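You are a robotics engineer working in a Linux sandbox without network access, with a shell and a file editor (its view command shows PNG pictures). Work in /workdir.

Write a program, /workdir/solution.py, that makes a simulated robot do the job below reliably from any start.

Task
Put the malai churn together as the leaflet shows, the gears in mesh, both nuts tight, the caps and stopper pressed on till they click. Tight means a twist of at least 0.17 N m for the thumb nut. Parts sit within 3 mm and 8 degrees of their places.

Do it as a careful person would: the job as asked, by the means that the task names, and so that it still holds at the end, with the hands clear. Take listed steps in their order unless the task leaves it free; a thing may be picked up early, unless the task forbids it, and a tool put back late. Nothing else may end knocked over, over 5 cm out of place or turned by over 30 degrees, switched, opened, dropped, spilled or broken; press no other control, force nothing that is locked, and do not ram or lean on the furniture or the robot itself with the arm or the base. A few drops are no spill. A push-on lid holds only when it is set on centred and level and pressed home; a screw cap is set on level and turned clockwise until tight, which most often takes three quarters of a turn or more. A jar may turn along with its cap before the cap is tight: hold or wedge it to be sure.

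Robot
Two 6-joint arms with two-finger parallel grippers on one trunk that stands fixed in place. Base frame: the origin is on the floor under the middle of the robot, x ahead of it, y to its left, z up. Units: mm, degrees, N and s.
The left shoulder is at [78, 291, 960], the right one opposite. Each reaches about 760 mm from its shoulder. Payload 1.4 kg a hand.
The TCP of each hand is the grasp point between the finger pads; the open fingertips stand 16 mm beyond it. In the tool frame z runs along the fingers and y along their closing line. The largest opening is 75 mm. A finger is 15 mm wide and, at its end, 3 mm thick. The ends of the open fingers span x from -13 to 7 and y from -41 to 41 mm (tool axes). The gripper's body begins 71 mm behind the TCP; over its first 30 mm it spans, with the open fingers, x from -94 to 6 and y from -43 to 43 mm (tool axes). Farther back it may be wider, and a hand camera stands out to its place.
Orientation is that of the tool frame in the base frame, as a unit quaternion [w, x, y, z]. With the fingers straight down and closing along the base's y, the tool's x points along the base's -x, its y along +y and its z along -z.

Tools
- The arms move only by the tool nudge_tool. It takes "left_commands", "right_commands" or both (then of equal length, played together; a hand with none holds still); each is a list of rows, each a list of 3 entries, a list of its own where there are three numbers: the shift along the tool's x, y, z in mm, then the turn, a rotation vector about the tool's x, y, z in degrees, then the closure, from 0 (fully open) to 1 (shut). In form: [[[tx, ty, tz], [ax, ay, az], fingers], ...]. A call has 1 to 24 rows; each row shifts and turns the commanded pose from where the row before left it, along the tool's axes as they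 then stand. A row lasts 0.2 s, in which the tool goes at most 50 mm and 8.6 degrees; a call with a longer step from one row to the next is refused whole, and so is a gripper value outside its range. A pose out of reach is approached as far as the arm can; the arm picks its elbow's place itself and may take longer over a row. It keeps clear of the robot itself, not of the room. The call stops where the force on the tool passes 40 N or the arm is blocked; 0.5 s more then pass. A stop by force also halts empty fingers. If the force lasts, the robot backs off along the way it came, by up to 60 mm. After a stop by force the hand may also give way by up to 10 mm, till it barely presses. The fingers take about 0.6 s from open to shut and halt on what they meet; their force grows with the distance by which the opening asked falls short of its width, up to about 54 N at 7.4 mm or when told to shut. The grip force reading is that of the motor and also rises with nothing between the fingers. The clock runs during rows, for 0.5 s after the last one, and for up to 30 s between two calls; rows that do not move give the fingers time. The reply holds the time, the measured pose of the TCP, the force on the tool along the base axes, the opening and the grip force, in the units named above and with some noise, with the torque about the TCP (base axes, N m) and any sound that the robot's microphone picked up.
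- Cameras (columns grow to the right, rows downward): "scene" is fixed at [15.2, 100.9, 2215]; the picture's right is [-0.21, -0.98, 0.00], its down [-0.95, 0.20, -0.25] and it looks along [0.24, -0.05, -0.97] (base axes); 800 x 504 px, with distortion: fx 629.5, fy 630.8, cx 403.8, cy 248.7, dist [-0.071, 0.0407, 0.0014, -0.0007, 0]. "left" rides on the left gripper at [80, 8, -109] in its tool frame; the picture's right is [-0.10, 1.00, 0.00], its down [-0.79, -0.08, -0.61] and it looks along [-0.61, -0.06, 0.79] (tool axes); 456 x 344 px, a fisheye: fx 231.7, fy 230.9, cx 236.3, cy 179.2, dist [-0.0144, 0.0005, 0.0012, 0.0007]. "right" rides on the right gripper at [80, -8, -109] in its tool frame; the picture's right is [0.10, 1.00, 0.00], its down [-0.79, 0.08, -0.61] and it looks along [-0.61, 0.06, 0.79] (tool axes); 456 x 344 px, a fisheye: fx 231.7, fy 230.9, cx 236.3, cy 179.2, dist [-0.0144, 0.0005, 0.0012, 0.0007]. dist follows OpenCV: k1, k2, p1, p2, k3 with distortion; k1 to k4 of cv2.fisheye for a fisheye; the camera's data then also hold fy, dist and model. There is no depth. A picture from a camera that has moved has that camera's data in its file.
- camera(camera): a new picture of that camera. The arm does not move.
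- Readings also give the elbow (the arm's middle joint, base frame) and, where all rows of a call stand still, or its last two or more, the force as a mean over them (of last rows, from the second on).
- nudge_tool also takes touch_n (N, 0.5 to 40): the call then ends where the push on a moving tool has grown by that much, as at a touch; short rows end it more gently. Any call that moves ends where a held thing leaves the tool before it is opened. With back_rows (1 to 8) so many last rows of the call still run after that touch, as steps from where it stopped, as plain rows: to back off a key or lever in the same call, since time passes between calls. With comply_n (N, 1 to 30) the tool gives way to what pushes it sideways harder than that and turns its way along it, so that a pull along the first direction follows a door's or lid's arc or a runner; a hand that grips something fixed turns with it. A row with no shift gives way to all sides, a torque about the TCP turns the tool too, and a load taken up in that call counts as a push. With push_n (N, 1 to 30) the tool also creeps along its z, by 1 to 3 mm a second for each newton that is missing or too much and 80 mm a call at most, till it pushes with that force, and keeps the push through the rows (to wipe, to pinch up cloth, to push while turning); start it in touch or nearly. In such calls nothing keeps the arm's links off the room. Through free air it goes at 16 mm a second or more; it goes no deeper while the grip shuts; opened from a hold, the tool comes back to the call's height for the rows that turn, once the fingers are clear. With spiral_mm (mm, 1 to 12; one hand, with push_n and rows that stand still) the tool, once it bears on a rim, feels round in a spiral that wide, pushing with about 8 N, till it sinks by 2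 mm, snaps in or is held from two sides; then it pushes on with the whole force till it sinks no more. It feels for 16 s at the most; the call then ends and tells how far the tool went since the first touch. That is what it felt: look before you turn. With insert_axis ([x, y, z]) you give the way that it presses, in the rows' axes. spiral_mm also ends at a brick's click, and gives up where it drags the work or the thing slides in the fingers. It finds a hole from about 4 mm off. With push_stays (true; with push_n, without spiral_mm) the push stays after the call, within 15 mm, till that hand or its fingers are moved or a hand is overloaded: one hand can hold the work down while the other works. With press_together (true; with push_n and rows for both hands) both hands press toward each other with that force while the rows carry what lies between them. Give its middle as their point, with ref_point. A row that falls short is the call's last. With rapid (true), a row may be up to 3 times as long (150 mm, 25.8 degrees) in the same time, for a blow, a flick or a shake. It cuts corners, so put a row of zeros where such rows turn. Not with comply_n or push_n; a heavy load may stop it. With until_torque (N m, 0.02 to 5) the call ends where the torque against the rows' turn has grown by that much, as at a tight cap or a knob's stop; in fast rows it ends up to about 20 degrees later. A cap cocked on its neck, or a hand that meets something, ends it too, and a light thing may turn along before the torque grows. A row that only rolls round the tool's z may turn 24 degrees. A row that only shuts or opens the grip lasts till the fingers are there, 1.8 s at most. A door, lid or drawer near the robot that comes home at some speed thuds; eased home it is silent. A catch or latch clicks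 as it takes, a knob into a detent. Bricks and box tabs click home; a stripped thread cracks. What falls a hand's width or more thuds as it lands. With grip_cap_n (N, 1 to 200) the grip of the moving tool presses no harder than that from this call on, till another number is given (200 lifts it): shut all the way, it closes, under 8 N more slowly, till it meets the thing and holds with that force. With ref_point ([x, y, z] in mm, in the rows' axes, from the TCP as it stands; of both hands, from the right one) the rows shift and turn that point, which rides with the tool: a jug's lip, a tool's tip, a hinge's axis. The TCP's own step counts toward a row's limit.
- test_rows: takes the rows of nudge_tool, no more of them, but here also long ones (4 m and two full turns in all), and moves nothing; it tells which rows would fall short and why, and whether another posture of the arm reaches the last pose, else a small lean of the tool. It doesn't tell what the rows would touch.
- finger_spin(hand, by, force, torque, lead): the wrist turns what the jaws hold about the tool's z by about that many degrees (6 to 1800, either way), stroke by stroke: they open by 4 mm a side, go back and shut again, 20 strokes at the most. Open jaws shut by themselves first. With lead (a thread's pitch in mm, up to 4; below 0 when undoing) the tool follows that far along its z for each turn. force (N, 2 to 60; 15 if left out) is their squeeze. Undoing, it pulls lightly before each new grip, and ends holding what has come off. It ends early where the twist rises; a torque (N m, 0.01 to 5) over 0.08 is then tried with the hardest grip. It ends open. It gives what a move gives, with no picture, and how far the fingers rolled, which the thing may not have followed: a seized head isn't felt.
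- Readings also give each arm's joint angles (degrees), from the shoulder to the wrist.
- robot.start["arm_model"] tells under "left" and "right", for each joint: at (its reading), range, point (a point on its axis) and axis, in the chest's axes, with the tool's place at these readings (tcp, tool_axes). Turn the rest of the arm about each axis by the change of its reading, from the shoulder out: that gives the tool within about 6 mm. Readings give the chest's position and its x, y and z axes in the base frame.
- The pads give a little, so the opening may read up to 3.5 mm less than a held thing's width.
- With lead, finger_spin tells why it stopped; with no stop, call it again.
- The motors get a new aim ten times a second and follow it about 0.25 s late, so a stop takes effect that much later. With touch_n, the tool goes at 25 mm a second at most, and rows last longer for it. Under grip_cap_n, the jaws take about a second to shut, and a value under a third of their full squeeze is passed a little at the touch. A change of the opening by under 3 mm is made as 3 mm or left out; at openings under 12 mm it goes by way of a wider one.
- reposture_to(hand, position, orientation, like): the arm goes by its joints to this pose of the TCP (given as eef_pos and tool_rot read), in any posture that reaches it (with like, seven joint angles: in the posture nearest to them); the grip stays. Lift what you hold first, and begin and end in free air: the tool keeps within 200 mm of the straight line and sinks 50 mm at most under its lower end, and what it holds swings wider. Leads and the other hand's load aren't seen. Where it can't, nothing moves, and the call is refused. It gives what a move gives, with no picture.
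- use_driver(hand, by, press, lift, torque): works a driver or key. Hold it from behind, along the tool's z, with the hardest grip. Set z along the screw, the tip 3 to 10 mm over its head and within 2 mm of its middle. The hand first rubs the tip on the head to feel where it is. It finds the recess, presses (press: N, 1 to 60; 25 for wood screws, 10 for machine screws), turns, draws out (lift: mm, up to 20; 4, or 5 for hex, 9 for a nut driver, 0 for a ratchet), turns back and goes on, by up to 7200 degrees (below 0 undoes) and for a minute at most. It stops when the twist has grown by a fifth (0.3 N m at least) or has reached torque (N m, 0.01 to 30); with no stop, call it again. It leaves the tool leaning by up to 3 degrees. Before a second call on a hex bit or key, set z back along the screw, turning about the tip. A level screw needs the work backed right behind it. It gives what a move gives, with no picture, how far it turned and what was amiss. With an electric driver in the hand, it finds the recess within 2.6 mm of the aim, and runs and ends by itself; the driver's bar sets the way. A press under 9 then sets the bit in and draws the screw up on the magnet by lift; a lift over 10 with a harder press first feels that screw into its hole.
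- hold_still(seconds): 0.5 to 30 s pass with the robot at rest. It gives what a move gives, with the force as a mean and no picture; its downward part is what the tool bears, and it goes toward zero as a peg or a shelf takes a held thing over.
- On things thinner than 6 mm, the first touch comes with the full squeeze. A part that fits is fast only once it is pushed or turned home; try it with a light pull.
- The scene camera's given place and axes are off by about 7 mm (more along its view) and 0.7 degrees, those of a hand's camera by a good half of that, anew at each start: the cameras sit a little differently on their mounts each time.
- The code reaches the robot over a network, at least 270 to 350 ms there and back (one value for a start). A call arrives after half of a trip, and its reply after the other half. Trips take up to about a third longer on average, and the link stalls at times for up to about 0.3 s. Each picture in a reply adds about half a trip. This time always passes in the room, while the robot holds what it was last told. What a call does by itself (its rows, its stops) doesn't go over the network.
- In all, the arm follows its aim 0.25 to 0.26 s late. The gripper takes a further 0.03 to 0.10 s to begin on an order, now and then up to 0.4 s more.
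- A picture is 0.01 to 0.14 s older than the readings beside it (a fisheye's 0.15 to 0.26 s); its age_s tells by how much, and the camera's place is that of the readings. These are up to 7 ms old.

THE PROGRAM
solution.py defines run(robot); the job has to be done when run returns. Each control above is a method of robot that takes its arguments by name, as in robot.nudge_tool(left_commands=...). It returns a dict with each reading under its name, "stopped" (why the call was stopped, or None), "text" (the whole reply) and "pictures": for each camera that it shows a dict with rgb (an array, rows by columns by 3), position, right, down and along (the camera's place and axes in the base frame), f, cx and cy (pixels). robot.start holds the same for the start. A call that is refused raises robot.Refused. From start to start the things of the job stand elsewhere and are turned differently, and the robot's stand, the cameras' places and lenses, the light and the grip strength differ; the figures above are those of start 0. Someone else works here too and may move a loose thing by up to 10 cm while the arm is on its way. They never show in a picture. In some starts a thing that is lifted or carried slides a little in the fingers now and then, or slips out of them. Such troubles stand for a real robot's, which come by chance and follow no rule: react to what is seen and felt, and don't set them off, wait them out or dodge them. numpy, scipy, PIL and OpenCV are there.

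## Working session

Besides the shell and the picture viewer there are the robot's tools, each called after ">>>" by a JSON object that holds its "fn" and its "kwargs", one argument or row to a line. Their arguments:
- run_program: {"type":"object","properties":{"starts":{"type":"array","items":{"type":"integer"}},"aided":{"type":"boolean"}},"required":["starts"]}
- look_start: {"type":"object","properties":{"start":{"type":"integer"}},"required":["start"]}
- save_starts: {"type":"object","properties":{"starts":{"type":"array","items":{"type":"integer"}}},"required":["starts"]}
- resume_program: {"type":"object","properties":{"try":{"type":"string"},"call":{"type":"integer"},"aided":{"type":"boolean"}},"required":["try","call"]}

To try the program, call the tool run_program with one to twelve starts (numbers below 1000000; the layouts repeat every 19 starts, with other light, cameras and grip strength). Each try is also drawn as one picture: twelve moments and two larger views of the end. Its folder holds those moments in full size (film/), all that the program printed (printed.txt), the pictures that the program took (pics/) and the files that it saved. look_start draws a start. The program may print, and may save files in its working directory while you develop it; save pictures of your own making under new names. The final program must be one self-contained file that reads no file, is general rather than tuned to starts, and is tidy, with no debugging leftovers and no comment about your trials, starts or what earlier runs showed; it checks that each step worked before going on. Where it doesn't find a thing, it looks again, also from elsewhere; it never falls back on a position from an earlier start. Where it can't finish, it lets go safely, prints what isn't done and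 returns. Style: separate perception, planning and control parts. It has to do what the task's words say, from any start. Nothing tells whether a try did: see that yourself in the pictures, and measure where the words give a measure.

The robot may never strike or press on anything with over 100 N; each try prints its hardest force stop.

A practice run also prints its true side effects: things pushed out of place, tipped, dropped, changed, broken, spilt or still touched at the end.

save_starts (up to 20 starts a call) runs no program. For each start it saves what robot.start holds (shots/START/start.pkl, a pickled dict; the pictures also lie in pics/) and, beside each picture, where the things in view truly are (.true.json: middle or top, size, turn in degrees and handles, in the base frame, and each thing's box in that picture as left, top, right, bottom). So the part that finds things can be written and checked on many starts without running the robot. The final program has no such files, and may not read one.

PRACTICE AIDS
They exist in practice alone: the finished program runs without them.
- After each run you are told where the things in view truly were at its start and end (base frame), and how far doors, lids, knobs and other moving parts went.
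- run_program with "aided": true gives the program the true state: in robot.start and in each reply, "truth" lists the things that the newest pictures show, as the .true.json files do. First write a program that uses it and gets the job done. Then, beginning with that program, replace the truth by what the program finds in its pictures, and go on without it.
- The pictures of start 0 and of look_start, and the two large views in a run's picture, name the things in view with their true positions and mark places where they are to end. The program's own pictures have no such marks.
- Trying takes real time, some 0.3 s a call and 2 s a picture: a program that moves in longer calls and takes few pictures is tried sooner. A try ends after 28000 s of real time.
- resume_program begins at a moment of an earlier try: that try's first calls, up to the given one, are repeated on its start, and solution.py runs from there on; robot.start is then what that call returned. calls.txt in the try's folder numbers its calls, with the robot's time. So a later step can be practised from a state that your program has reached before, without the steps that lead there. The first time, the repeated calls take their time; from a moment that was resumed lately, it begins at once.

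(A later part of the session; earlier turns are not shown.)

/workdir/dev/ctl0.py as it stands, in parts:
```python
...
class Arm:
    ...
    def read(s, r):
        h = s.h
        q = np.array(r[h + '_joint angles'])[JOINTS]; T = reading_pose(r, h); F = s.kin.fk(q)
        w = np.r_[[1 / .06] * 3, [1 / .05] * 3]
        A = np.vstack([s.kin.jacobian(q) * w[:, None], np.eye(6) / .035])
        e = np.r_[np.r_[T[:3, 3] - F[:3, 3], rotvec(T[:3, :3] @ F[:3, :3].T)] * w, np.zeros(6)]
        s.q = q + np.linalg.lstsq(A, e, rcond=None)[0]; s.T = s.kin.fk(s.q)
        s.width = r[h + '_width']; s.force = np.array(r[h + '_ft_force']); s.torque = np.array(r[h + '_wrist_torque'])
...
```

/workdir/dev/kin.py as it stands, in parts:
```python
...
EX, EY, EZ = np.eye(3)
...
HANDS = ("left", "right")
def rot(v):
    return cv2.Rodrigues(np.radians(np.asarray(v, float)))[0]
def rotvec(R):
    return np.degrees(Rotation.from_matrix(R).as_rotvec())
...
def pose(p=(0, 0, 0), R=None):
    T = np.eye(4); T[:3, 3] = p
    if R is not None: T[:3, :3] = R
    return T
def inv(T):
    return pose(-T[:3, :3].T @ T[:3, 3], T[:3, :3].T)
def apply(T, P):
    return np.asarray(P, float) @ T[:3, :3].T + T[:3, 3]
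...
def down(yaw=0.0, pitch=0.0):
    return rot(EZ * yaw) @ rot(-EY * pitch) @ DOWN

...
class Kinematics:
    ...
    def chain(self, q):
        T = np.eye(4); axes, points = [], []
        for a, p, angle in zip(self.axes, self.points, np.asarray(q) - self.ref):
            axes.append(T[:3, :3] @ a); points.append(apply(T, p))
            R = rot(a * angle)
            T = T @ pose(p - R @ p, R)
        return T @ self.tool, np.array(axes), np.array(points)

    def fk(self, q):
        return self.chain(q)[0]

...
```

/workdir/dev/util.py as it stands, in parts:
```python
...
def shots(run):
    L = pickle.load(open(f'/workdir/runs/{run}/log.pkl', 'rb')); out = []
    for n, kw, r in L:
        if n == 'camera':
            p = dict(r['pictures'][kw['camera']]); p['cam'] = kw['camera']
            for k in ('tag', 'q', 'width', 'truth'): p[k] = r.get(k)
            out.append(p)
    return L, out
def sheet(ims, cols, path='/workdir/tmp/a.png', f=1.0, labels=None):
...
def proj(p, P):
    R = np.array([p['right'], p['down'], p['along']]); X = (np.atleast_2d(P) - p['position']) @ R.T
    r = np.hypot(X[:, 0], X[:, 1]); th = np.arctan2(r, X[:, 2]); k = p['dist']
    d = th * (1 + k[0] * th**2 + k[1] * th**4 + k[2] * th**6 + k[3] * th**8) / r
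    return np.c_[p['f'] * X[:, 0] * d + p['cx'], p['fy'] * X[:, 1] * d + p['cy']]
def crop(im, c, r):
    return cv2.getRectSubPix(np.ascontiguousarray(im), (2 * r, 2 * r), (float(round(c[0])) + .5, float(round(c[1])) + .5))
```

View /workdir/tmp/c.png

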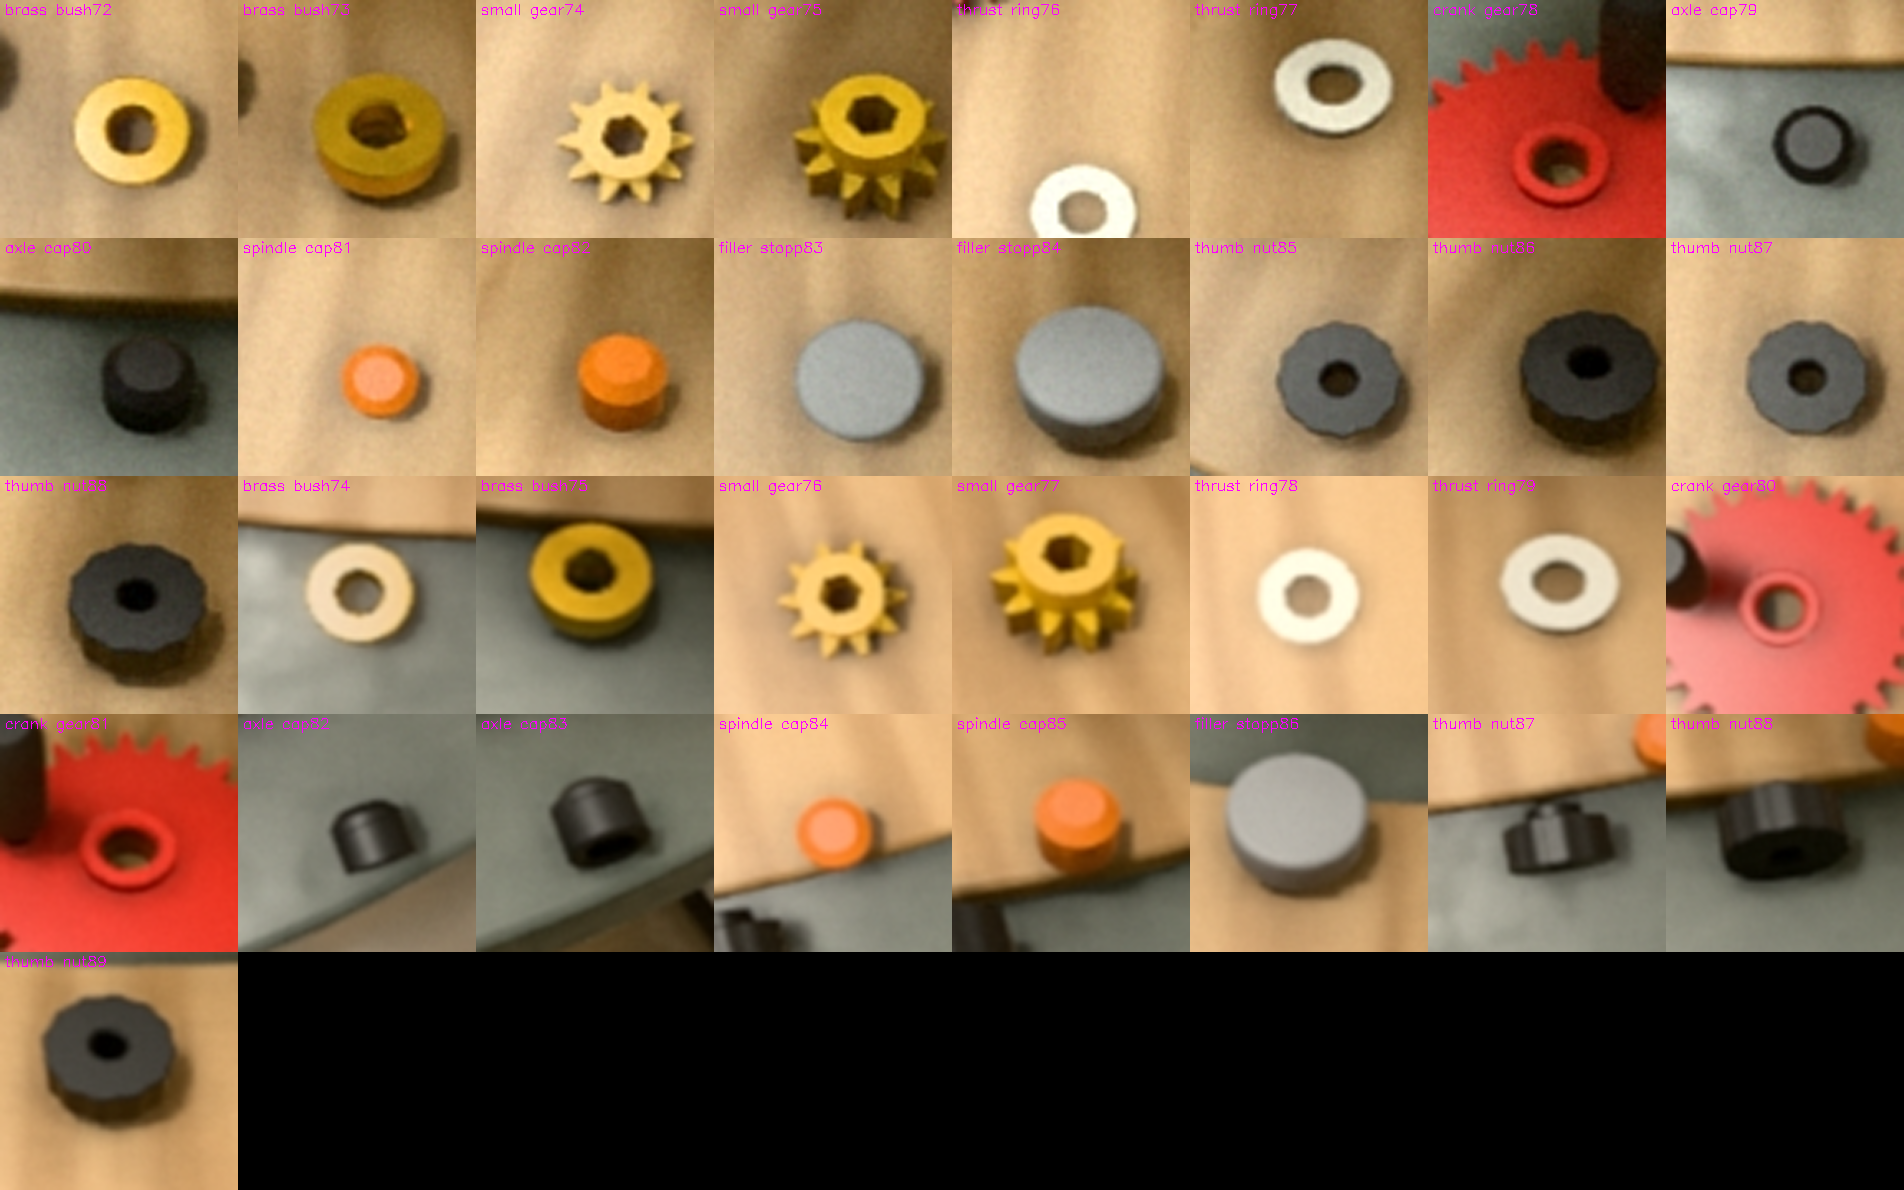

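```bash
cd /workdir
cat > dev/edge.py <<'EOF'
from scipy import ndimage

def circle(r, x=0.0, y=0.0, n=48):
    a = np.arange(n) * 2 * np.pi / n
    return np.c_[x + r * np.cos(a), y + r * np.sin(a)]

def hexagon(flats):
    return circle(flats / math.sqrt(3), n=6)

def toothed(teeth, profile):
    """Outline that repeats profile, a list of (share of the pitch, radius)."""
    share, r = np.array(profile).T
    a = (np.arange(teeth)[:, None] + share) * 2 * np.pi / teeth
    return np.c_[(r * np.cos(a)).ravel(), (r * np.sin(a)).ravel()]

def eared(r, reach, half, rounded=False, n=24):
    """Outline of a disc with two opposite tabs along x."""
    a = np.linspace(1, -1, n + 1) * (math.asin(half / r) - np.pi / 2) + np.pi / 2
    end = np.linspace(-np.pi / 2, np.pi / 2, 13)
    tab = np.c_[reach - half + half * np.cos(end), half * np.sin(end)] if rounded else [[reach, -half], [reach, half]]
    side = np.vstack([tab, np.c_[r * np.cos(a), r * np.sin(a)]])
    return np.vstack([side, -side])

def prism(z0, z1, outline, *holes, top=None):
    return z0, z1, [(outline, outline if top is None else top)] + [(h[::-1], h[::-1]) for h in holes]

class Solid:
    """A union of prisms: sample points on its edges, and a raster of its volume."""
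    CELL = 0.25

    def __init__(self, prisms, spacing=1.2, raster=True):
        rows = []
        for k, (z0, z1, loops) in enumerate(prisms):
            for j, (low, high) in enumerate(loops):
                A, B = np.c_[low, np.full(len(low), z0)], np.c_[high, np.full(len(low), z1)]
                side = np.cross(np.roll(A, -1, 0) - A, B - A)
                side /= np.linalg.norm(side, axis=1)[:, None]
                flat = np.tile(EZ, (len(A), 1))
                for kind, (a, b, n1, n2) in enumerate(((A, np.roll(A, -1, 0), side, -flat), (B, np.roll(B, -1, 0), side, flat),
                                     (A, B, side, np.roll(side, 1, 0)))):
                    length = np.linalg.norm(b - a, axis=1)
                    count = np.maximum(1, np.round(length / spacing + 0.013)).astype(int)
                    i = np.repeat(np.arange(len(a)), count)
                    t = (np.arange(len(i)) - (np.cumsum(count) - count)[i] + 0.5) / count[i]
                    rows.append(np.c_[a[i] + (b - a)[i] * t[:, None], ((b - a) / length[:, None])[i], n1[i], n2[i],
                                      (length / count)[i], np.full(len(i), k * 100 + j * 10 + kind)])
        rows = np.vstack(rows)
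        self.points, self.tangents, self.n1, self.n2 = (rows[:, i:i + 3] for i in (0, 3, 6, 9))
        self.lengths, self.labels = rows[:, 12], rows[:, 13].astype(int)
        self.sharp = (self.n1 * self.n2).sum(1) < 0.8
        self.outward = self.n1 + self.n2
        self.outward /= np.linalg.norm(self.outward, axis=1)[:, None]
        self.low, self.high = self.points.min(0) - 1, self.points.max(0) + 1
        if not raster: return
        self.levels = np.unique([z for p in prisms for z in p[:2]])
        size = np.ceil((self.high - self.low)[:2] / self.CELL).astype(int) + 1
        self.volume = np.zeros((len(self.levels) + 1, size[1], size[0]), bool)
        for z0, z1, loops in prisms:
            mask = np.zeros(size[::-1], np.uint8)
            cv2.fillPoly(mask, [np.round(((a + b) / 2 - self.low[:2]) / self.CELL * 16).astype(np.int32) for a, b in loops], 1, shift=4)
            self.volume[np.searchsorted(self.levels, z0) + 1:np.searchsorted(self.levels, z1) + 1] |= mask > 0
        self.exposed = ~(self.contains(self.points + 0.6 * self.n1 + 0.6 * self.n2)
                         | self.contains(self.points + 0.6 * self.n1 - 0.4 * self.n2) & self.sharp & ~self.contains(self.points - 0.6 * self.n1 + 0.6 * self.n2) & False)

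    def contains(self, P):
        ij = np.rint((P[..., :2] - self.low[:2]) / self.CELL).astype(int)
        return self.volume[np.searchsorted(self.levels, P[..., 2]), ij[..., 1].clip(0, self.volume.shape[1] - 1),
                           ij[..., 0].clip(0, self.volume.shape[2] - 1)]

    def hides(self, P, eye):
        """Which of the points have some of the solid between them and the eye."""
        d = eye - P
        d = np.where(np.abs(d) < 1e-9, 1e-9, d)
        a, b = (self.low - P) / d, (self.high - P) / d
        near, far = np.minimum(a, b).max(1).clip(0, 1), np.maximum(a, b).min(1).clip(0, 1)
        hit = far > near
        if hit.any():
            steps = int(((far - near) * np.linalg.norm(d, axis=1))[hit].max() / 1.5) + 3
            t = near[hit, None] + (far - near)[hit, None] * np.linspace(0, 1, steps)
            hit[hit] = self.contains(P[hit, None] + t[..., None] * d[hit, None]).any(1)
        return hit

    def visible(self, eye):
        """Indices of the edge points seen from the eye, and which of them are occluding edges."""
        d = eye - self.points
        f1, f2 = (d * self.n1).sum(1) > 0, (d * self.n2).sum(1) > 0
        i = np.flatnonzero(((f1 != f2) | (self.sharp & f1)) & self.exposed)
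        i = i[~self.hides(self.points[i] + 0.5 * self.outward[i], eye)]
        return i, f1[i] != f2[i]

class View:
    """A picture with its lens and the pose of its camera."""

    def __init__(self, picture, T=None):
        self.rgb = picture["rgb"]
        self.f = np.array([picture["f"], picture["fy"]]); self.c = np.array([picture["cx"], picture["cy"]])
        self.dist = np.asarray(picture["dist"], float)
        self.fisheye = picture["model"] == "fisheye"
        axes = np.array([picture["right"], picture["down"], picture["along"]]).T
        self.T = pose(picture["position"], Rotation.from_matrix(axes).as_matrix()) if T is None else T
        self.smooth = cv2.GaussianBlur(self.rgb.astype(np.float32), (0, 0), 0.6)
        self.valid = np.ones(self.rgb.shape[:2], np.uint8)
        v, u = np.indices(self.valid.shape)
        if self.fisheye: self.valid[np.hypot(u - self.c[0], v - self.c[1]) > 228] = 0
        self.valid[[0, 1, -2, -1]] = 0; self.valid[:, [0, 1, -2, -1]] = 0

    def pixels(self, X):
        r = np.maximum(np.hypot(X[..., 0], X[..., 1]), 1e-9)
        if self.fisheye:
            t = np.arctan2(r, X[..., 2])
            return X[..., :2] * (t * np.polyval(np.r_[self.dist[::-1], 1], t * t) / r)[..., None] * self.f + self.c
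        k1, k2, p1, p2, k3 = self.dist
        x, y = X[..., 0] / X[..., 2], X[..., 1] / X[..., 2]
        s = x * x + y * y
        k = 1 + s * (k1 + s * (k2 + s * k3))
        return np.stack([x * k + 2 * p1 * x * y + p2 * (s + 2 * x * x), y * k + p1 * (s + 2 * y * y) + 2 * p2 * x * y], -1) * self.f + self.c

    def project(self, P):
        return self.pixels(apply(inv(self.T), P))

    def inside(self, uv):
        ij = np.rint(uv).astype(int)
        return self.valid[ij[..., 1].clip(0, self.valid.shape[0] - 1), ij[..., 0].clip(0, self.valid.shape[1] - 1)] > 0

def sample(image, uv):
    flat = uv.reshape(len(uv), -1, 2).astype(np.float32)
    return cv2.remap(image, flat, None, cv2.INTER_LINEAR, borderMode=cv2.BORDER_REPLICATE).reshape(uv.shape[:-1] + image.shape[2:])

def outline(view, solid, T, others=()):
    """Visible edge points of a solid at pose T: indices, pixels, picture normals, pixels per mm, weights."""
    C = inv(view.T) @ T
    i, occluding = solid.visible(inv(C)[:3, 3])
    X = apply(C, solid.points[i])
    uv = view.pixels(X)
    keep = view.inside(uv) & (X[:, 2] > 10)
    for other, U in others:
        D = inv(U)
        keep[keep] = ~other.hides(apply(D @ T, solid.points[i[keep]] + 0.5 * solid.outward[i[keep]]), apply(D, view.T[:3, 3]))
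    i, X, uv, occluding = i[keep], X[keep], uv[keep], occluding[keep]
    J = np.stack([(view.pixels(X + 0.01 * e) - uv) / 0.01 for e in np.eye(3)], -1)
    t = np.einsum("nij,nj->ni", J, solid.tangents[i] @ C[:3, :3].T)
    size = np.maximum(np.linalg.norm(t, axis=1), 1e-9)
    n = np.c_[t[:, 1], -t[:, 0]] / size[:, None]
    g = np.einsum("ni,nij->nj", n, J)
    flip = np.where((g * (solid.outward[i] @ C[:3, :3].T)).sum(1) < 0, -1.0, 1.0)[:, None]
    return i, uv, n * flip, g * flip, np.minimum(size * solid.lengths[i] / 2.5, 1.0), occluding

def measure(view, solid, T, others=(), reach=3.0):
    """Seeks the picture's edge beside each edge point; returns points, pixels per mm, offsets, weights."""
    i, uv, n, g, w, occluding = outline(view, solid, T, others)
    if len(i) == 0:
        return i, g, np.zeros(0), w, uv, n
    s = np.arange(-reach - 1, reach + 1.01, 0.5)
    grid = uv[:, None] + s[:, None] * n[:, None]
    along = n[:, None, ::-1] * [1, -1]
    profile = sum(sample(view.smooth, grid + k * along) for k in (-1, 0, 1)) / 3
    level = (profile[:, 2:] + profile[:, :-2]).mean(2) / 2
    slope = np.linalg.norm(profile[:, 2:] - profile[:, :-2], axis=2)
    slope = (slope[:, 2:] + 2 * slope[:, 1:-1] + slope[:, :-2]) / 4 if False else slope
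    mid = slope[:, 1:-1]
    peak = (mid >= slope[:, :-2]) & (mid > slope[:, 2:])
    s = s[2:-2]
    k = np.argmax(peak * mid / (mid + 15) * np.exp(-0.5 * (s / (0.6 * reach)) ** 2), axis=1)
    r = np.arange(len(i))
    a, b, c = slope[r, k], slope[r, k + 1], slope[r, k + 2]
    d = s[k] + 0.25 * (a - c) / np.minimum(a - 2 * b + c, -1e-6)
    w = w * peak[r, k] * b * b / (b * b + 12 ** 2)
    return i, g, np.where(w > 0, d, 0), w, uv, n

def nudged(T, x):
    """Pose T shifted by x[:3] and turned about its own origin by x[3:], both in the outer frame."""
    return pose(T[:3, 3] + x[:3], rot(x[3:]) @ T[:3, :3])

def lever(G, r):
    return np.c_[G, np.radians(np.cross(r, G))]
EOF
cat >> dev/util.py <<'EOF'
def overlay(view, items, f=3, box=None, others=()):
    im = cv2.resize(view.rgb, None, fx=f, fy=f, interpolation=cv2.INTER_CUBIC)
    for k, (s, T) in enumerate(items):
        uv = outline(view, s, T, [o for j, o in enumerate(items) if j != k] + list(others))[1]
        for u in uv: cv2.circle(im, tuple(np.round(((u + .5) * f - .5) * 8).astype(int)), 6, (255, 0, 255), -1, cv2.LINE_AA, 3)
    if box is not None:
        im = crop(im, np.array(box[:2]) * f, int(box[2] * f))
    return im
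exec(open('/workdir/dev/kin.py').read()); exec(open('/workdir/dev/edge.py').read())
EOF
cat > dev/ba0.py <<'EOF'
import sys; sys.path.insert(0,'/workdir/dev')
from util import *
def potmodel(p, raster=True):
    return Solid([prism(0, p['fz'], circle(p['fr'], n=96)), prism(p['fz'], p['floor'], circle(p['ro'], n=96)),
        prism(p['floor'], p['h'] - p['lt'], circle(p['ro'], n=96), circle(p['ri'], n=96)),
        prism(p['h'] - p['lt'], p['h'], eared(p['ro'], p['reach'], p['half'], n=44), circle(p['ri'], n=96)),
        prism(p['floor'], p['sz'], circle(p['so'], n=24), circle(p['si'], n=24))] +
        [prism(p['h'], 104, circle(p['str'], s * p['sx'], n=16)) for s in (1, -1)], 2.5, raster)
P0 = dict(fz=4, fr=57, floor=7, ro=56, ri=53, h=84, lt=4, reach=85, half=12, sz=22, so=9, si=4, str=3, sx=72)
if __name__ == '__main__':
    L, S = shots('005_start4')
    tr = {t['name']: t for t in L[0][2]['truth']}
    pot = potmodel(P0); t = tr['churn pot']
    T = pose(t['centre'][:2] + [740], rot(EZ * t['yaw']))
    board = Solid([prism(0, 10, np.array([[125, 140], [-125, 140], [-125, -140], [125, -140.]]))], 5)
    t = tr['gear board']; B = pose(t['centre'][:2] + [740], rot(EZ * t['yaw']))
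    sheet([overlay(View(S[i]), [(pot, T), (board, B)], 2) for i in (0, 9, 34, 44)], 2)
EOF
python3 dev/ba0.py
```

```text
(no output)
```

View /workdir/tmp/a.png

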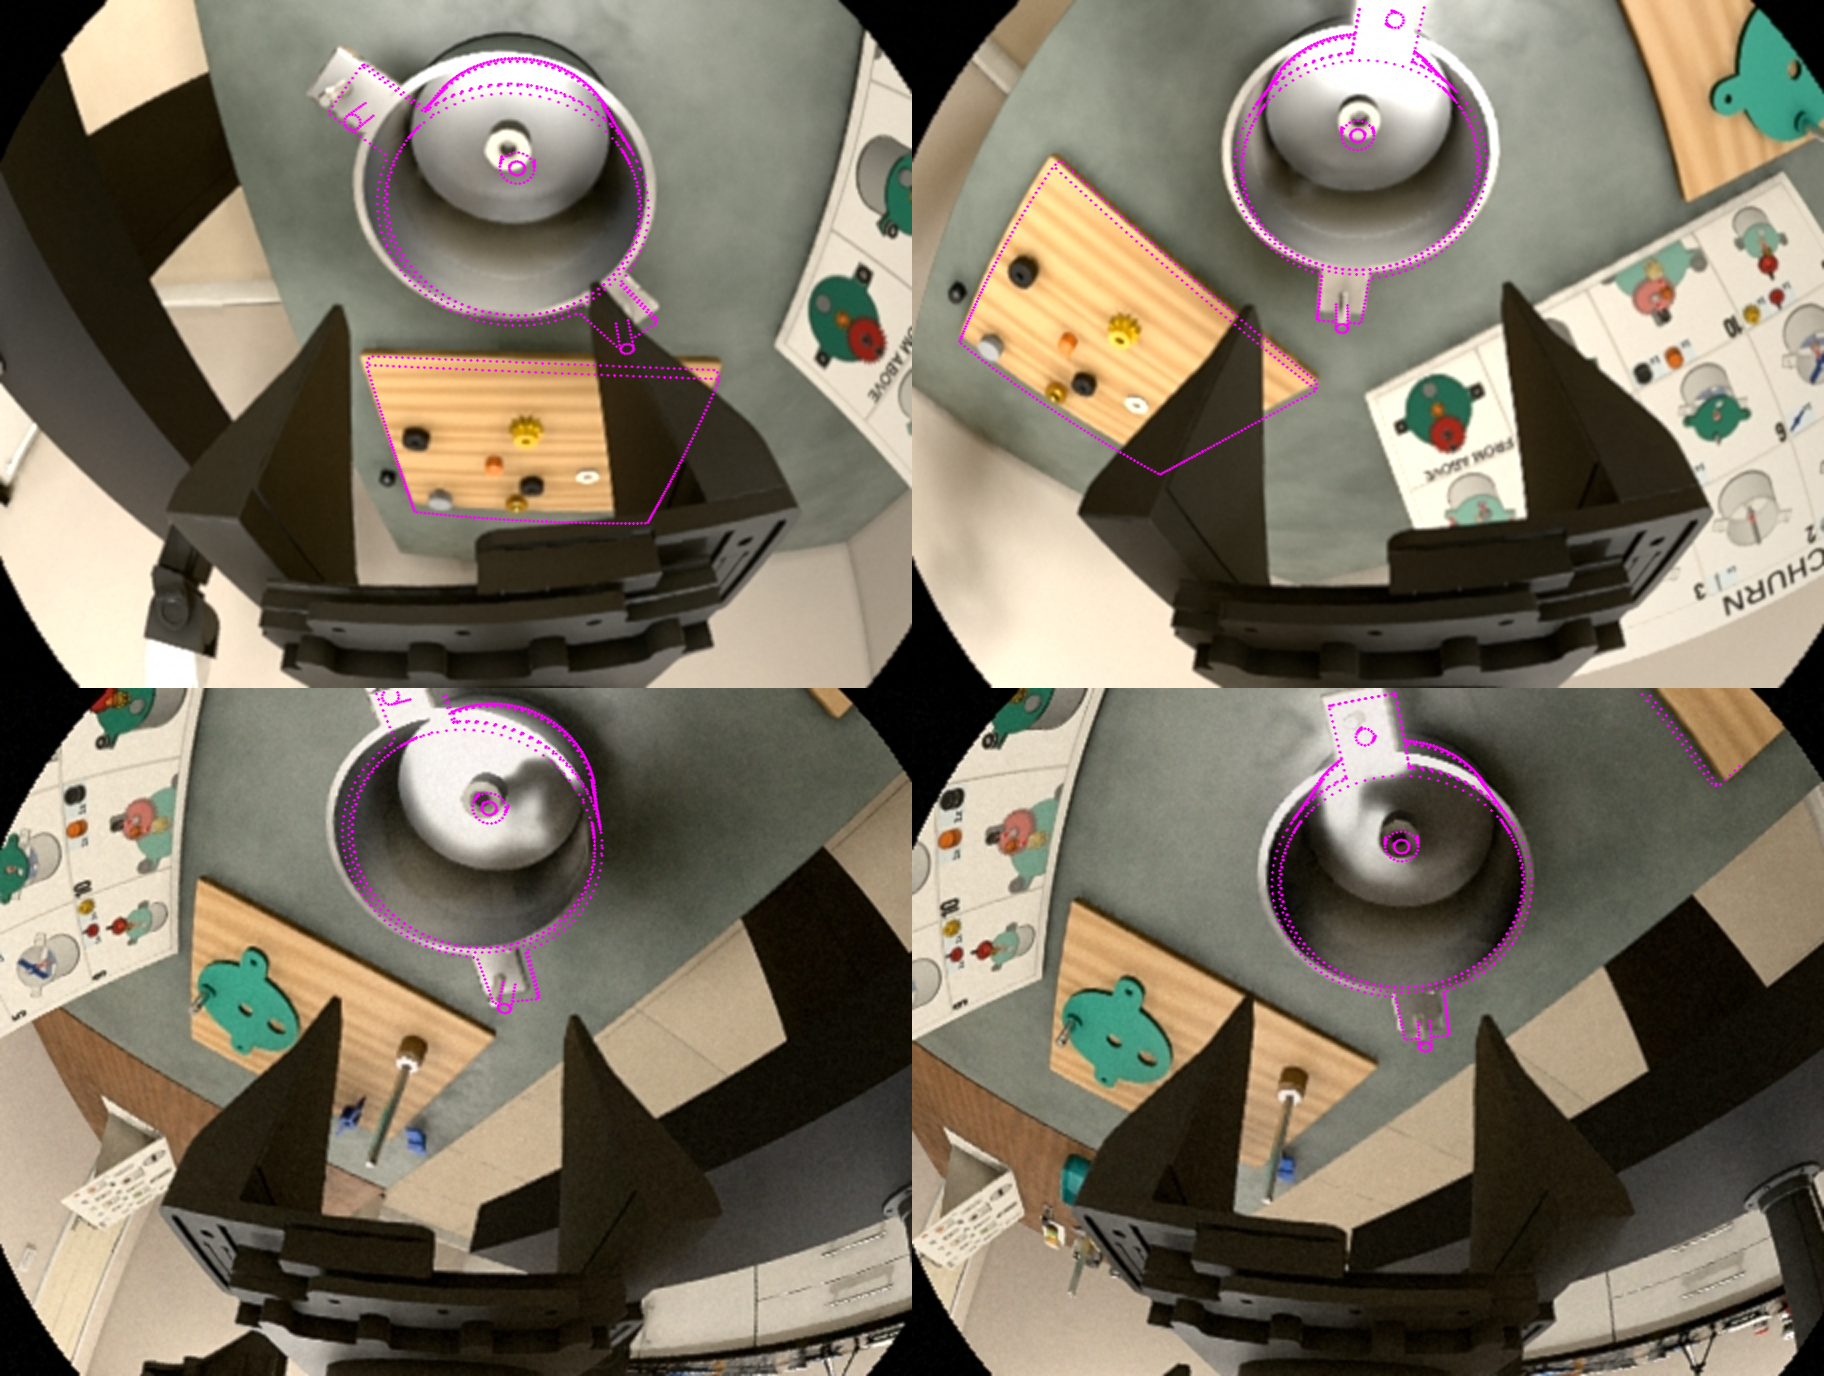

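```bash
cd /workdir && python3 - <<'EOF'
import re
s=open('dev/edge.py').read()
s=s.replace('''def measure(view, solid, T, others=(), reach=3.0):''','''def measure(view, solid, T, others=(), reach=3.0, tint=None):''')
s=s.replace('''    profile = sum(sample(view.smooth, grid + k * along) for k in (-1, 0, 1)) / 3
    level = (profile[:, 2:] + profile[:, :-2]).mean(2) / 2
    slope = np.linalg.norm(profile[:, 2:] - profile[:, :-2], axis=2)
    slope = (slope[:, 2:] + 2 * slope[:, 1:-1] + slope[:, :-2]) / 4 if False else slope
''','''    profile = sum(sample(view.smooth if tint is None else tint, grid + k * along) for k in (-1, 0, 1)) / 3
    if tint is None:
        slope = np.linalg.norm(profile[:, 2:] - profile[:, :-2], axis=2)
    else:
        slope = np.maximum(profile[:, :-2] - profile[:, 2:], 0) * occluding[:, None]
    slope = slope * view.inside(grid[:, 1:-1])
''')
s=s.replace('''
                         | self.contains(self.points + 0.6 * self.n1 - 0.4 * self.n2) & self.sharp & ~self.contains(self.points - 0.6 * self.n1 + 0.6 * self.n2) & False)''','''
                         | self.sharp & (self.contains(self.points + 0.5 * self.n1 - 0.5 * self.n2) | self.contains(self.points - 0.5 * self.n1 + 0.5 * self.n2)))''')
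open('dev/edge.py','w').write(s)
EOF
cat > dev/ba1.py <<'EOF'
import sys; sys.path.insert(0,'/workdir/dev')
from ba0 import *
run = sys.argv[1]
L, S = shots(run); st = L[0][2]
tr = {}
for n, kw, r in L:
    for t in r.get('truth') or []: tr.setdefault(t['name'], t)
K = {h: Kinematics(st['arm_model'][h], np.array([0, 0, 960.])) for h in HANDS}
board = Solid([prism(0, 10, np.array([[125, 140], [-125, 140], [-125, -140], [125, -140.]]))], 5)
objs = [pose(tr[n]['centre'][:2] + [740], rot(EZ * tr[n]['yaw'])) for n in ('gear board', 'paddle board', 'churn pot')]
mask = {h: cv2.erode((np.percentile([s['rgb'].max(2) for s in S if s['cam'] == h], 85, axis=0) > 100).astype(np.uint8), np.ones((7, 7))) for h in HANDS}
for m in mask.values(): m[285:] = 0
V = []
for s in S:
    v = View(s); v.h = s['cam']; v.q = s['q'][v.h]; v.valid &= mask[v.h]; v.T0 = v.T; v.tag = s['tag']
    f = cv2.GaussianBlur(v.smooth, (0, 0), 0.8); v.wood = np.clip((f[..., 0] - f[..., 2]) / (f.sum(2) + 30), 0, 0.2) * 1000
    v.C = inv(K[v.h].fk(v.q)) @ v.T0; v.x = np.zeros(6); V.append(v)
C0 = {h: [v.C for v in V if v.h == h][0] for h in HANDS}
def arms(k, q):
    T, ax, pt = k.chain(q)
    com = [(pt[1] + pt[2]) / 2, (pt[2] + pt[3]) / 2, pt[3], pt[4], apply(T, [-44, 0, -100])]
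    m = [1.0, 1.0, .4, .4, .7]
    return np.array([sum(mm * np.cross(c - pt[j], -EZ) @ ax[j] for i, (c, mm) in enumerate(zip(com, m)) if i + 1 >= j) for j in range(6)]) * 9.81e-3
NP = 6 + 6 + 6 + 6
SIG = np.r_[[2] * 6, [0.01, .3, .3, 1, 1, 1], [3] * 3, [1] * 3, [3] * 3, [.4] * 3]
def campose(v, th):
    k = K[v.h]
    T = k.fk(v.q + th[:6] + th[6:12] * v.tau)
    B = pose(k.points[0]); T = nudged(B, th[12:18]) @ inv(B) @ T
    return T @ nudged(C0[v.h], th[18:24])
for v in V: v.tau = arms(K[v.h], v.q)
th = {h: np.zeros(NP) for h in HANDS}; P = dict(P0); names = list(P)
def step(reach, usepot, free, shape, sig=(0.3, 0.1)):
    global P
    pot = potmodel(P)
    dP = [(potmodel({**P, n: P[n] + 1e-3}, False).points - pot.points) / 1e-3 for n in names] if shape else None
    N = 2 * NP + 9 + len(names); H = np.zeros((N, N)); b = np.zeros(N); back = []; rs = []
    for v in V:
        M = campose(v, th[v.h]); v.T = nudged(M, v.x)
        D = np.zeros((6, NP))
        for j in range(NP):
            M2 = campose(v, th[v.h] + 1e-3 * np.eye(NP)[j]); D[:, j] = np.r_[M2[:3, 3] - M[:3, 3], rotvec(M2[:3, :3] @ M[:3, :3].T)] * 1e3
        rows = []; ds = []; ws = []
        for o, T in enumerate(objs):
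            if o == 2 and not usepot: continue
            so = pot if o == 2 else board
            i, g, d, w, uv, n = measure(v, so, T, [(pot, objs[2])] if o < 2 else [], reach if o < 2 else usepot, v.wood if o < 2 and reach > 3 else None)
            if len(i) == 0: continue
            if o < 2 and reach <= 3: w = w * (so.labels[i] % 10 == 1)
            G = g @ v.T[:3, :3].T; W = apply(T, so.points[i])
            A = np.zeros((len(i), N + 6)); Jc = -lever(G, W - v.T[:3, 3])
            A[:, N:] = Jc; a0 = NP * (v.h == 'right'); A[:, a0:a0 + NP] = Jc @ D
            A[:, 2 * NP + 3 * o:2 * NP + 3 * o + 3] = lever(G, W - T[:3, 3])[:, [0, 1, 5]]
            if o == 2 and shape: A[:, 2 * NP + 9:N] = np.array([((G @ T[:3, :3]) * e[i]).sum(1) for e in dP]).T
            c = (reach if o < 2 else usepot) / 4
            rows.append(A); ds.append(d); ws.append(w / (1 + (d / c) ** 2) / max(c, .5) ** 2 / 4); rs.append(np.abs(d[w > .3]))
        if not rows: back.append(None); continue
        A, d, w = np.vstack(rows), np.concatenate(ds), np.concatenate(ws)
        Hv = (A.T * w) @ A; bv = (A.T * w) @ d; v.info = Hv[N:, N:].copy()
        pr = 1 / np.repeat(sig, 3) ** 2
        Hx = np.linalg.inv(Hv[N:, N:] + np.diag(pr)); bx = bv[N:] - pr * v.x
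        H += Hv[:N, :N] - Hv[:N, N:] @ Hx @ Hv[N:, :N]; b += bv[:N] - Hv[:N, N:] @ Hx @ bx
        back.append((Hx, bx, Hv[N:, :N]))
    pr = 1 / np.r_[SIG, SIG, [.05] * 9, [1.] * len(names)] ** 2
    if free: pr[2 * NP:2 * NP + 9] = 1 / .3 ** 2
    x = np.linalg.solve(H + np.diag(pr), b - pr * np.r_[th['left'], th['right'], np.zeros(N - 2 * NP)])
    th['left'] += x[:NP]; th['right'] += x[NP:2 * NP]
    for o in range(3):
        e = np.zeros(6); e[[0, 1, 5]] = x[2 * NP + 3 * o:2 * NP + 3 * o + 3]; objs[o] = nudged(objs[o], e)
    for j, n in enumerate(names): P[n] += x[2 * NP + 9 + j]
    for v, bk in zip(V, back):
        if bk: v.x = v.x + bk[0] @ (bk[1] - bk[2] @ x)
        v.T = nudged(campose(v, th[v.h]), v.x)
    print(reach, usepot, 'median |d|', np.median(np.concatenate(rs)).round(2), flush=True)
if __name__ == '__main__':
    for r in (25, 20, 12, 8, 5): step(r, 0, False, False, (2, .5))
    print(th)
    pickle.dump((th, objs, [v.x for v in V]), open(f'tmp/ba_{run}.pkl', 'wb'))
    pot = potmodel(P)
    sheet([overlay(V[i], [(pot, objs[2]), (board, objs[0]), (board, objs[1])], 2) for i in (0, 9, 34, 44)], 2)
EOF
time python3 dev/ba1.py 005_start4
```

```text
25 0 median |d| 4.38
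20 0 median |d| 0.54
12 0 median |d| 0.34
8 0 median |d| 0.25
5 0 median |d| 0.2
{'left': array([-0.52, -0.07,  0.7 , -1.87, -2.06, -1.47,  0.  ,  0.04,  0.04,  0.04, -0.1 ,  0.  , -1.4 , -0.17, -1.12,  0.33, -0.56,  0.13, -7.4 ,  1.5 ,  3.49, -0.3 , -0.1 ,
       -0.02]), 'right': array([-0.17, -0.56,  0.07, -2.36, -1.81, -0.07,  0.  ,  0.05,  0.15, -0.18,  0.43, -0.  , -6.07, -2.63, -1.66, -0.31, -0.7 , -0.04,  5.46,  5.34, -1.61, -0.07, -0.04,
       -0.22])}
real	0m4.406s
user	0m7.122s
sys	0m0.270s
```

View /workdir/tmp/a.png

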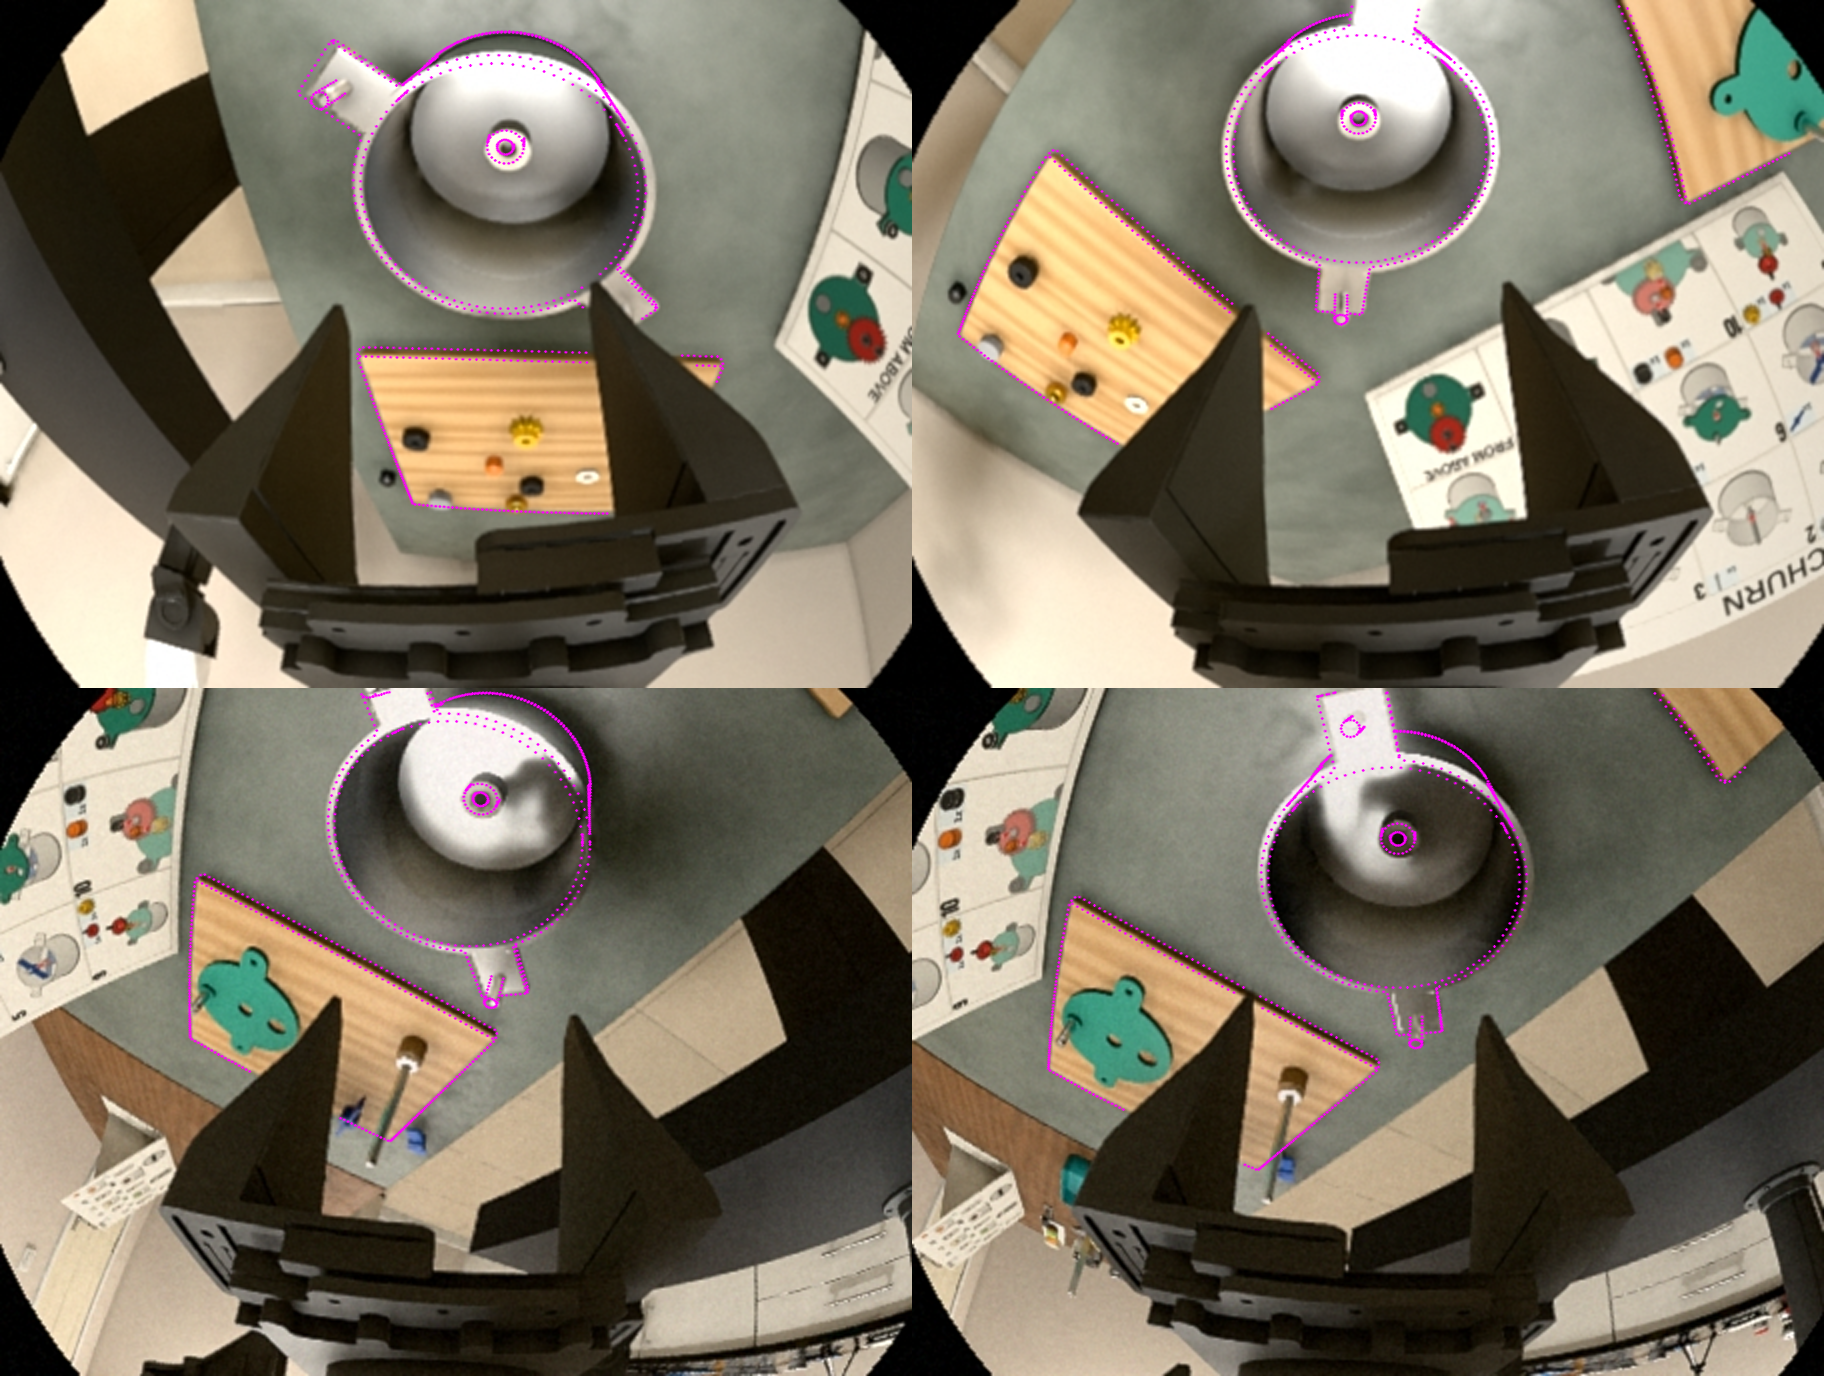

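```bash
cd /workdir && python3 - <<'EOF'
s=open('dev/edge.py').read()
a=s.index('        self.exposed = ~(')
b=s.index('    def contains(self')
s=s[:a]+'''        probe = lambda a, b: self.contains(self.points + 0.5 * (a * self.n1 + b * self.n2))
        corner, beside, below = probe(1, 1), probe(1, -1), probe(-1, 1)
        standing = self.sharp & corner & ~beside & (self.labels % 10 < 2)
        self.exposed = standing | ~(corner | self.sharp & (beside | below))
        self.n2[standing] *= -1
        self.outward[standing] = (self.n1 + self.n2)[standing] / math.sqrt(2)
        self.concave = standing | self.sharp & (self.labels % 10 == 2) & (np.cross(self.n2, self.n1)[:, 2] < 0)

'''+s[b:]
s=s.replace("i = np.flatnonzero(((f1 != f2) | (self.sharp & f1)) & self.exposed)","i = np.flatnonzero(((f1 != f2) & ~self.concave | self.sharp & f1 & f2) & self.exposed)")
open('dev/edge.py','w').write(s)
s=open('dev/ba0.py').read()
s=s.replace("P0 = dict(fz=4, fr=57, floor=7, ro=56, ri=53, h=84, lt=4, reach=85, half=12, sz=22, so=9, si=4, str=3, sx=72)","P0 = dict(fz=4, fr=57.2, floor=7, ro=57, ri=53.5, h=85, lt=4, reach=84, half=12, sz=22, so=10.5, si=4, str=3, sx=71)")
open('dev/ba0.py','w').write(s)
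s=open('dev/ba1.py').read()
s=s[:s.index("    print(th)")]+'''    for r in (5, 4, 3, 3, 2, 2, 2, 2): step(min(r, 3), r, True, True, (2, .5))
    print({k: round(float(v), 2) for k, v in P.items()})
    for h in HANDS:
        print(h, th[h][:12], th[h][12:]); X = np.array([v.x for v in V if v.h == h and v.tag == 'pot']); print('resid sd', X.std(0))
    for o in objs: print(o[:3, 3], rotvec(o[:3, :3]))
    pickle.dump((th, objs, [v.T for v in V]), open(f'tmp/ba_{run}.pkl', 'wb'))
    pot = potmodel(P)
    sheet([overlay(V[i], [(pot, objs[2]), (board, objs[0]), (board, objs[1])], 3, box=(*V[i].project(objs[2][:3,3]+[0,0,70]), 110)) for i in (0, 9, 14,  34, 44, 64)], 3)
'''
open('dev/ba1.py','w').write(s)
EOF
export OMP_NUM_THREADS=1; (python3 dev/ba1.py 005_start23 | tail -9) & (python3 dev/ba1.py 005_start15 | tail -9) ; wait; python3 dev/ba1.py 005_start4 | tail -9
```

```text
2 2 median |d| 0.16
{'fz': 4.62, 'fr': 55.0, 'floor': 2.9, 'ro': 58.29, 'ri': 54.39, 'h': 86.86, 'lt': 1.08, 'reach': 83.88, 'half': 11.0, 'sz': 26.7, 'so': 10.88, 'si': 4.14, 'str': 2.76, 'sx': 73.39}
left [-0.66 -0.13 -0.03 -1.19 -2.   -1.8   0.    0.06  0.03  0.51  0.83 -0.  ] [-4.56 -0.05  2.36  0.2  -1.08  0.17  7.17  3.95 -4.93  0.05  0.35 -0.06]
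resid sd [0.71 0.76 0.45 0.12 0.13 0.17]
right [-0.15 -0.19  0.06 -2.02 -1.44 -0.32  0.    0.05  0.02  0.04  0.58 -0.  ] [-8.17 -2.13  0.12 -0.07 -0.89 -0.04 -1.82  2.82  0.71  0.01  0.33 -0.12]
resid sd [0.82 1.04 0.42 0.08 0.15 0.16]
[ 422.5 -244.5  740. ] [  0.     0.   -89.13]
[426.39 337.76 740.  ] [  0.     0.   -89.54]
[396.11  42.9  740.  ] [  0.     0.   -42.84]
2 2 median |d| 0.18
{'fz': 3.41, 'fr': 55.12, 'floor': 3.07, 'ro': 58.21, 'ri': 54.24, 'h': 86.72, 'lt': 1.31, 'reach': 83.82, 'half': 11.35, 'sz': 26.66, 'so': 10.82, 'si': 4.11, 'str': 2.57, 'sx': 73.12}
left [-0.2   0.51 -0.21 -0.16 -0.65 -1.98  0.    0.06  0.02  0.25  0.67  0.  ] [-1.27 -0.79  2.5   0.25 -1.27  0.05 -0.08  2.24 -2.31  0.58  0.14 -0.01]
resid sd [0.95 1.02 0.79 0.11 0.13 0.15]
right [-0.14  0.23 -0.09 -0.45 -0.16 -2.4   0.    0.05  0.08  0.29  0.53  0.  ] [-0.36  2.58  1.62 -0.1  -1.1  -0.03  1.85  1.35 -3.05 -0.29  0.09 -0.15]
resid sd [0.73 1.04 0.59 0.11 0.1  0.18]
[ 419.84 -364.34  740.  ] [  0.     0.   -88.21]
[416.72 220.8  740.  ] [  0.     0.   -89.96]
[427.52 -53.6  740.  ] [  -0.     -0.   -174.83]
2 2 median |d| 0.17
{'fz': 4.67, 'fr': 55.08, 'floor': 2.83, 'ro': 58.37, 'ri': 54.47, 'h': 86.73, 'lt': 1.08, 'reach': 84.08, 'half': 11.17, 'sz': 26.5, 'so': 10.94, 'si': 4.1, 'str': 2.78, 'sx': 73.55}
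left [-0.55  0.27  0.13 -1.58 -1.91 -1.42  0.    0.04  0.03  0.26  0.39 -0.  ] [-4.4   0.48  1.04  0.19 -0.99  0.14 -7.69  1.04  5.41 -0.32  0.05 -0.  ]
resid sd [0.84 0.81 0.51 0.14 0.14 0.15]
right [-0.14 -0.3  -0.01 -2.03 -1.47 -0.13  0.    0.05  0.05  0.08  0.55 -0.  ] [-7.8  -2.38 -0.1  -0.06 -0.9  -0.03  5.58  3.96 -0.14 -0.27 -0.03 -0.17]
resid sd [0.79 0.99 0.48 0.09 0.16 0.14]
[ 422.45 -244.46  740.  ] [  0.     0.   -89.14]
[426.36 337.79 740.  ] [  0.     0.   -89.53]
[396.13  42.83 740.  ] [  0.     0.   -42.81]
```

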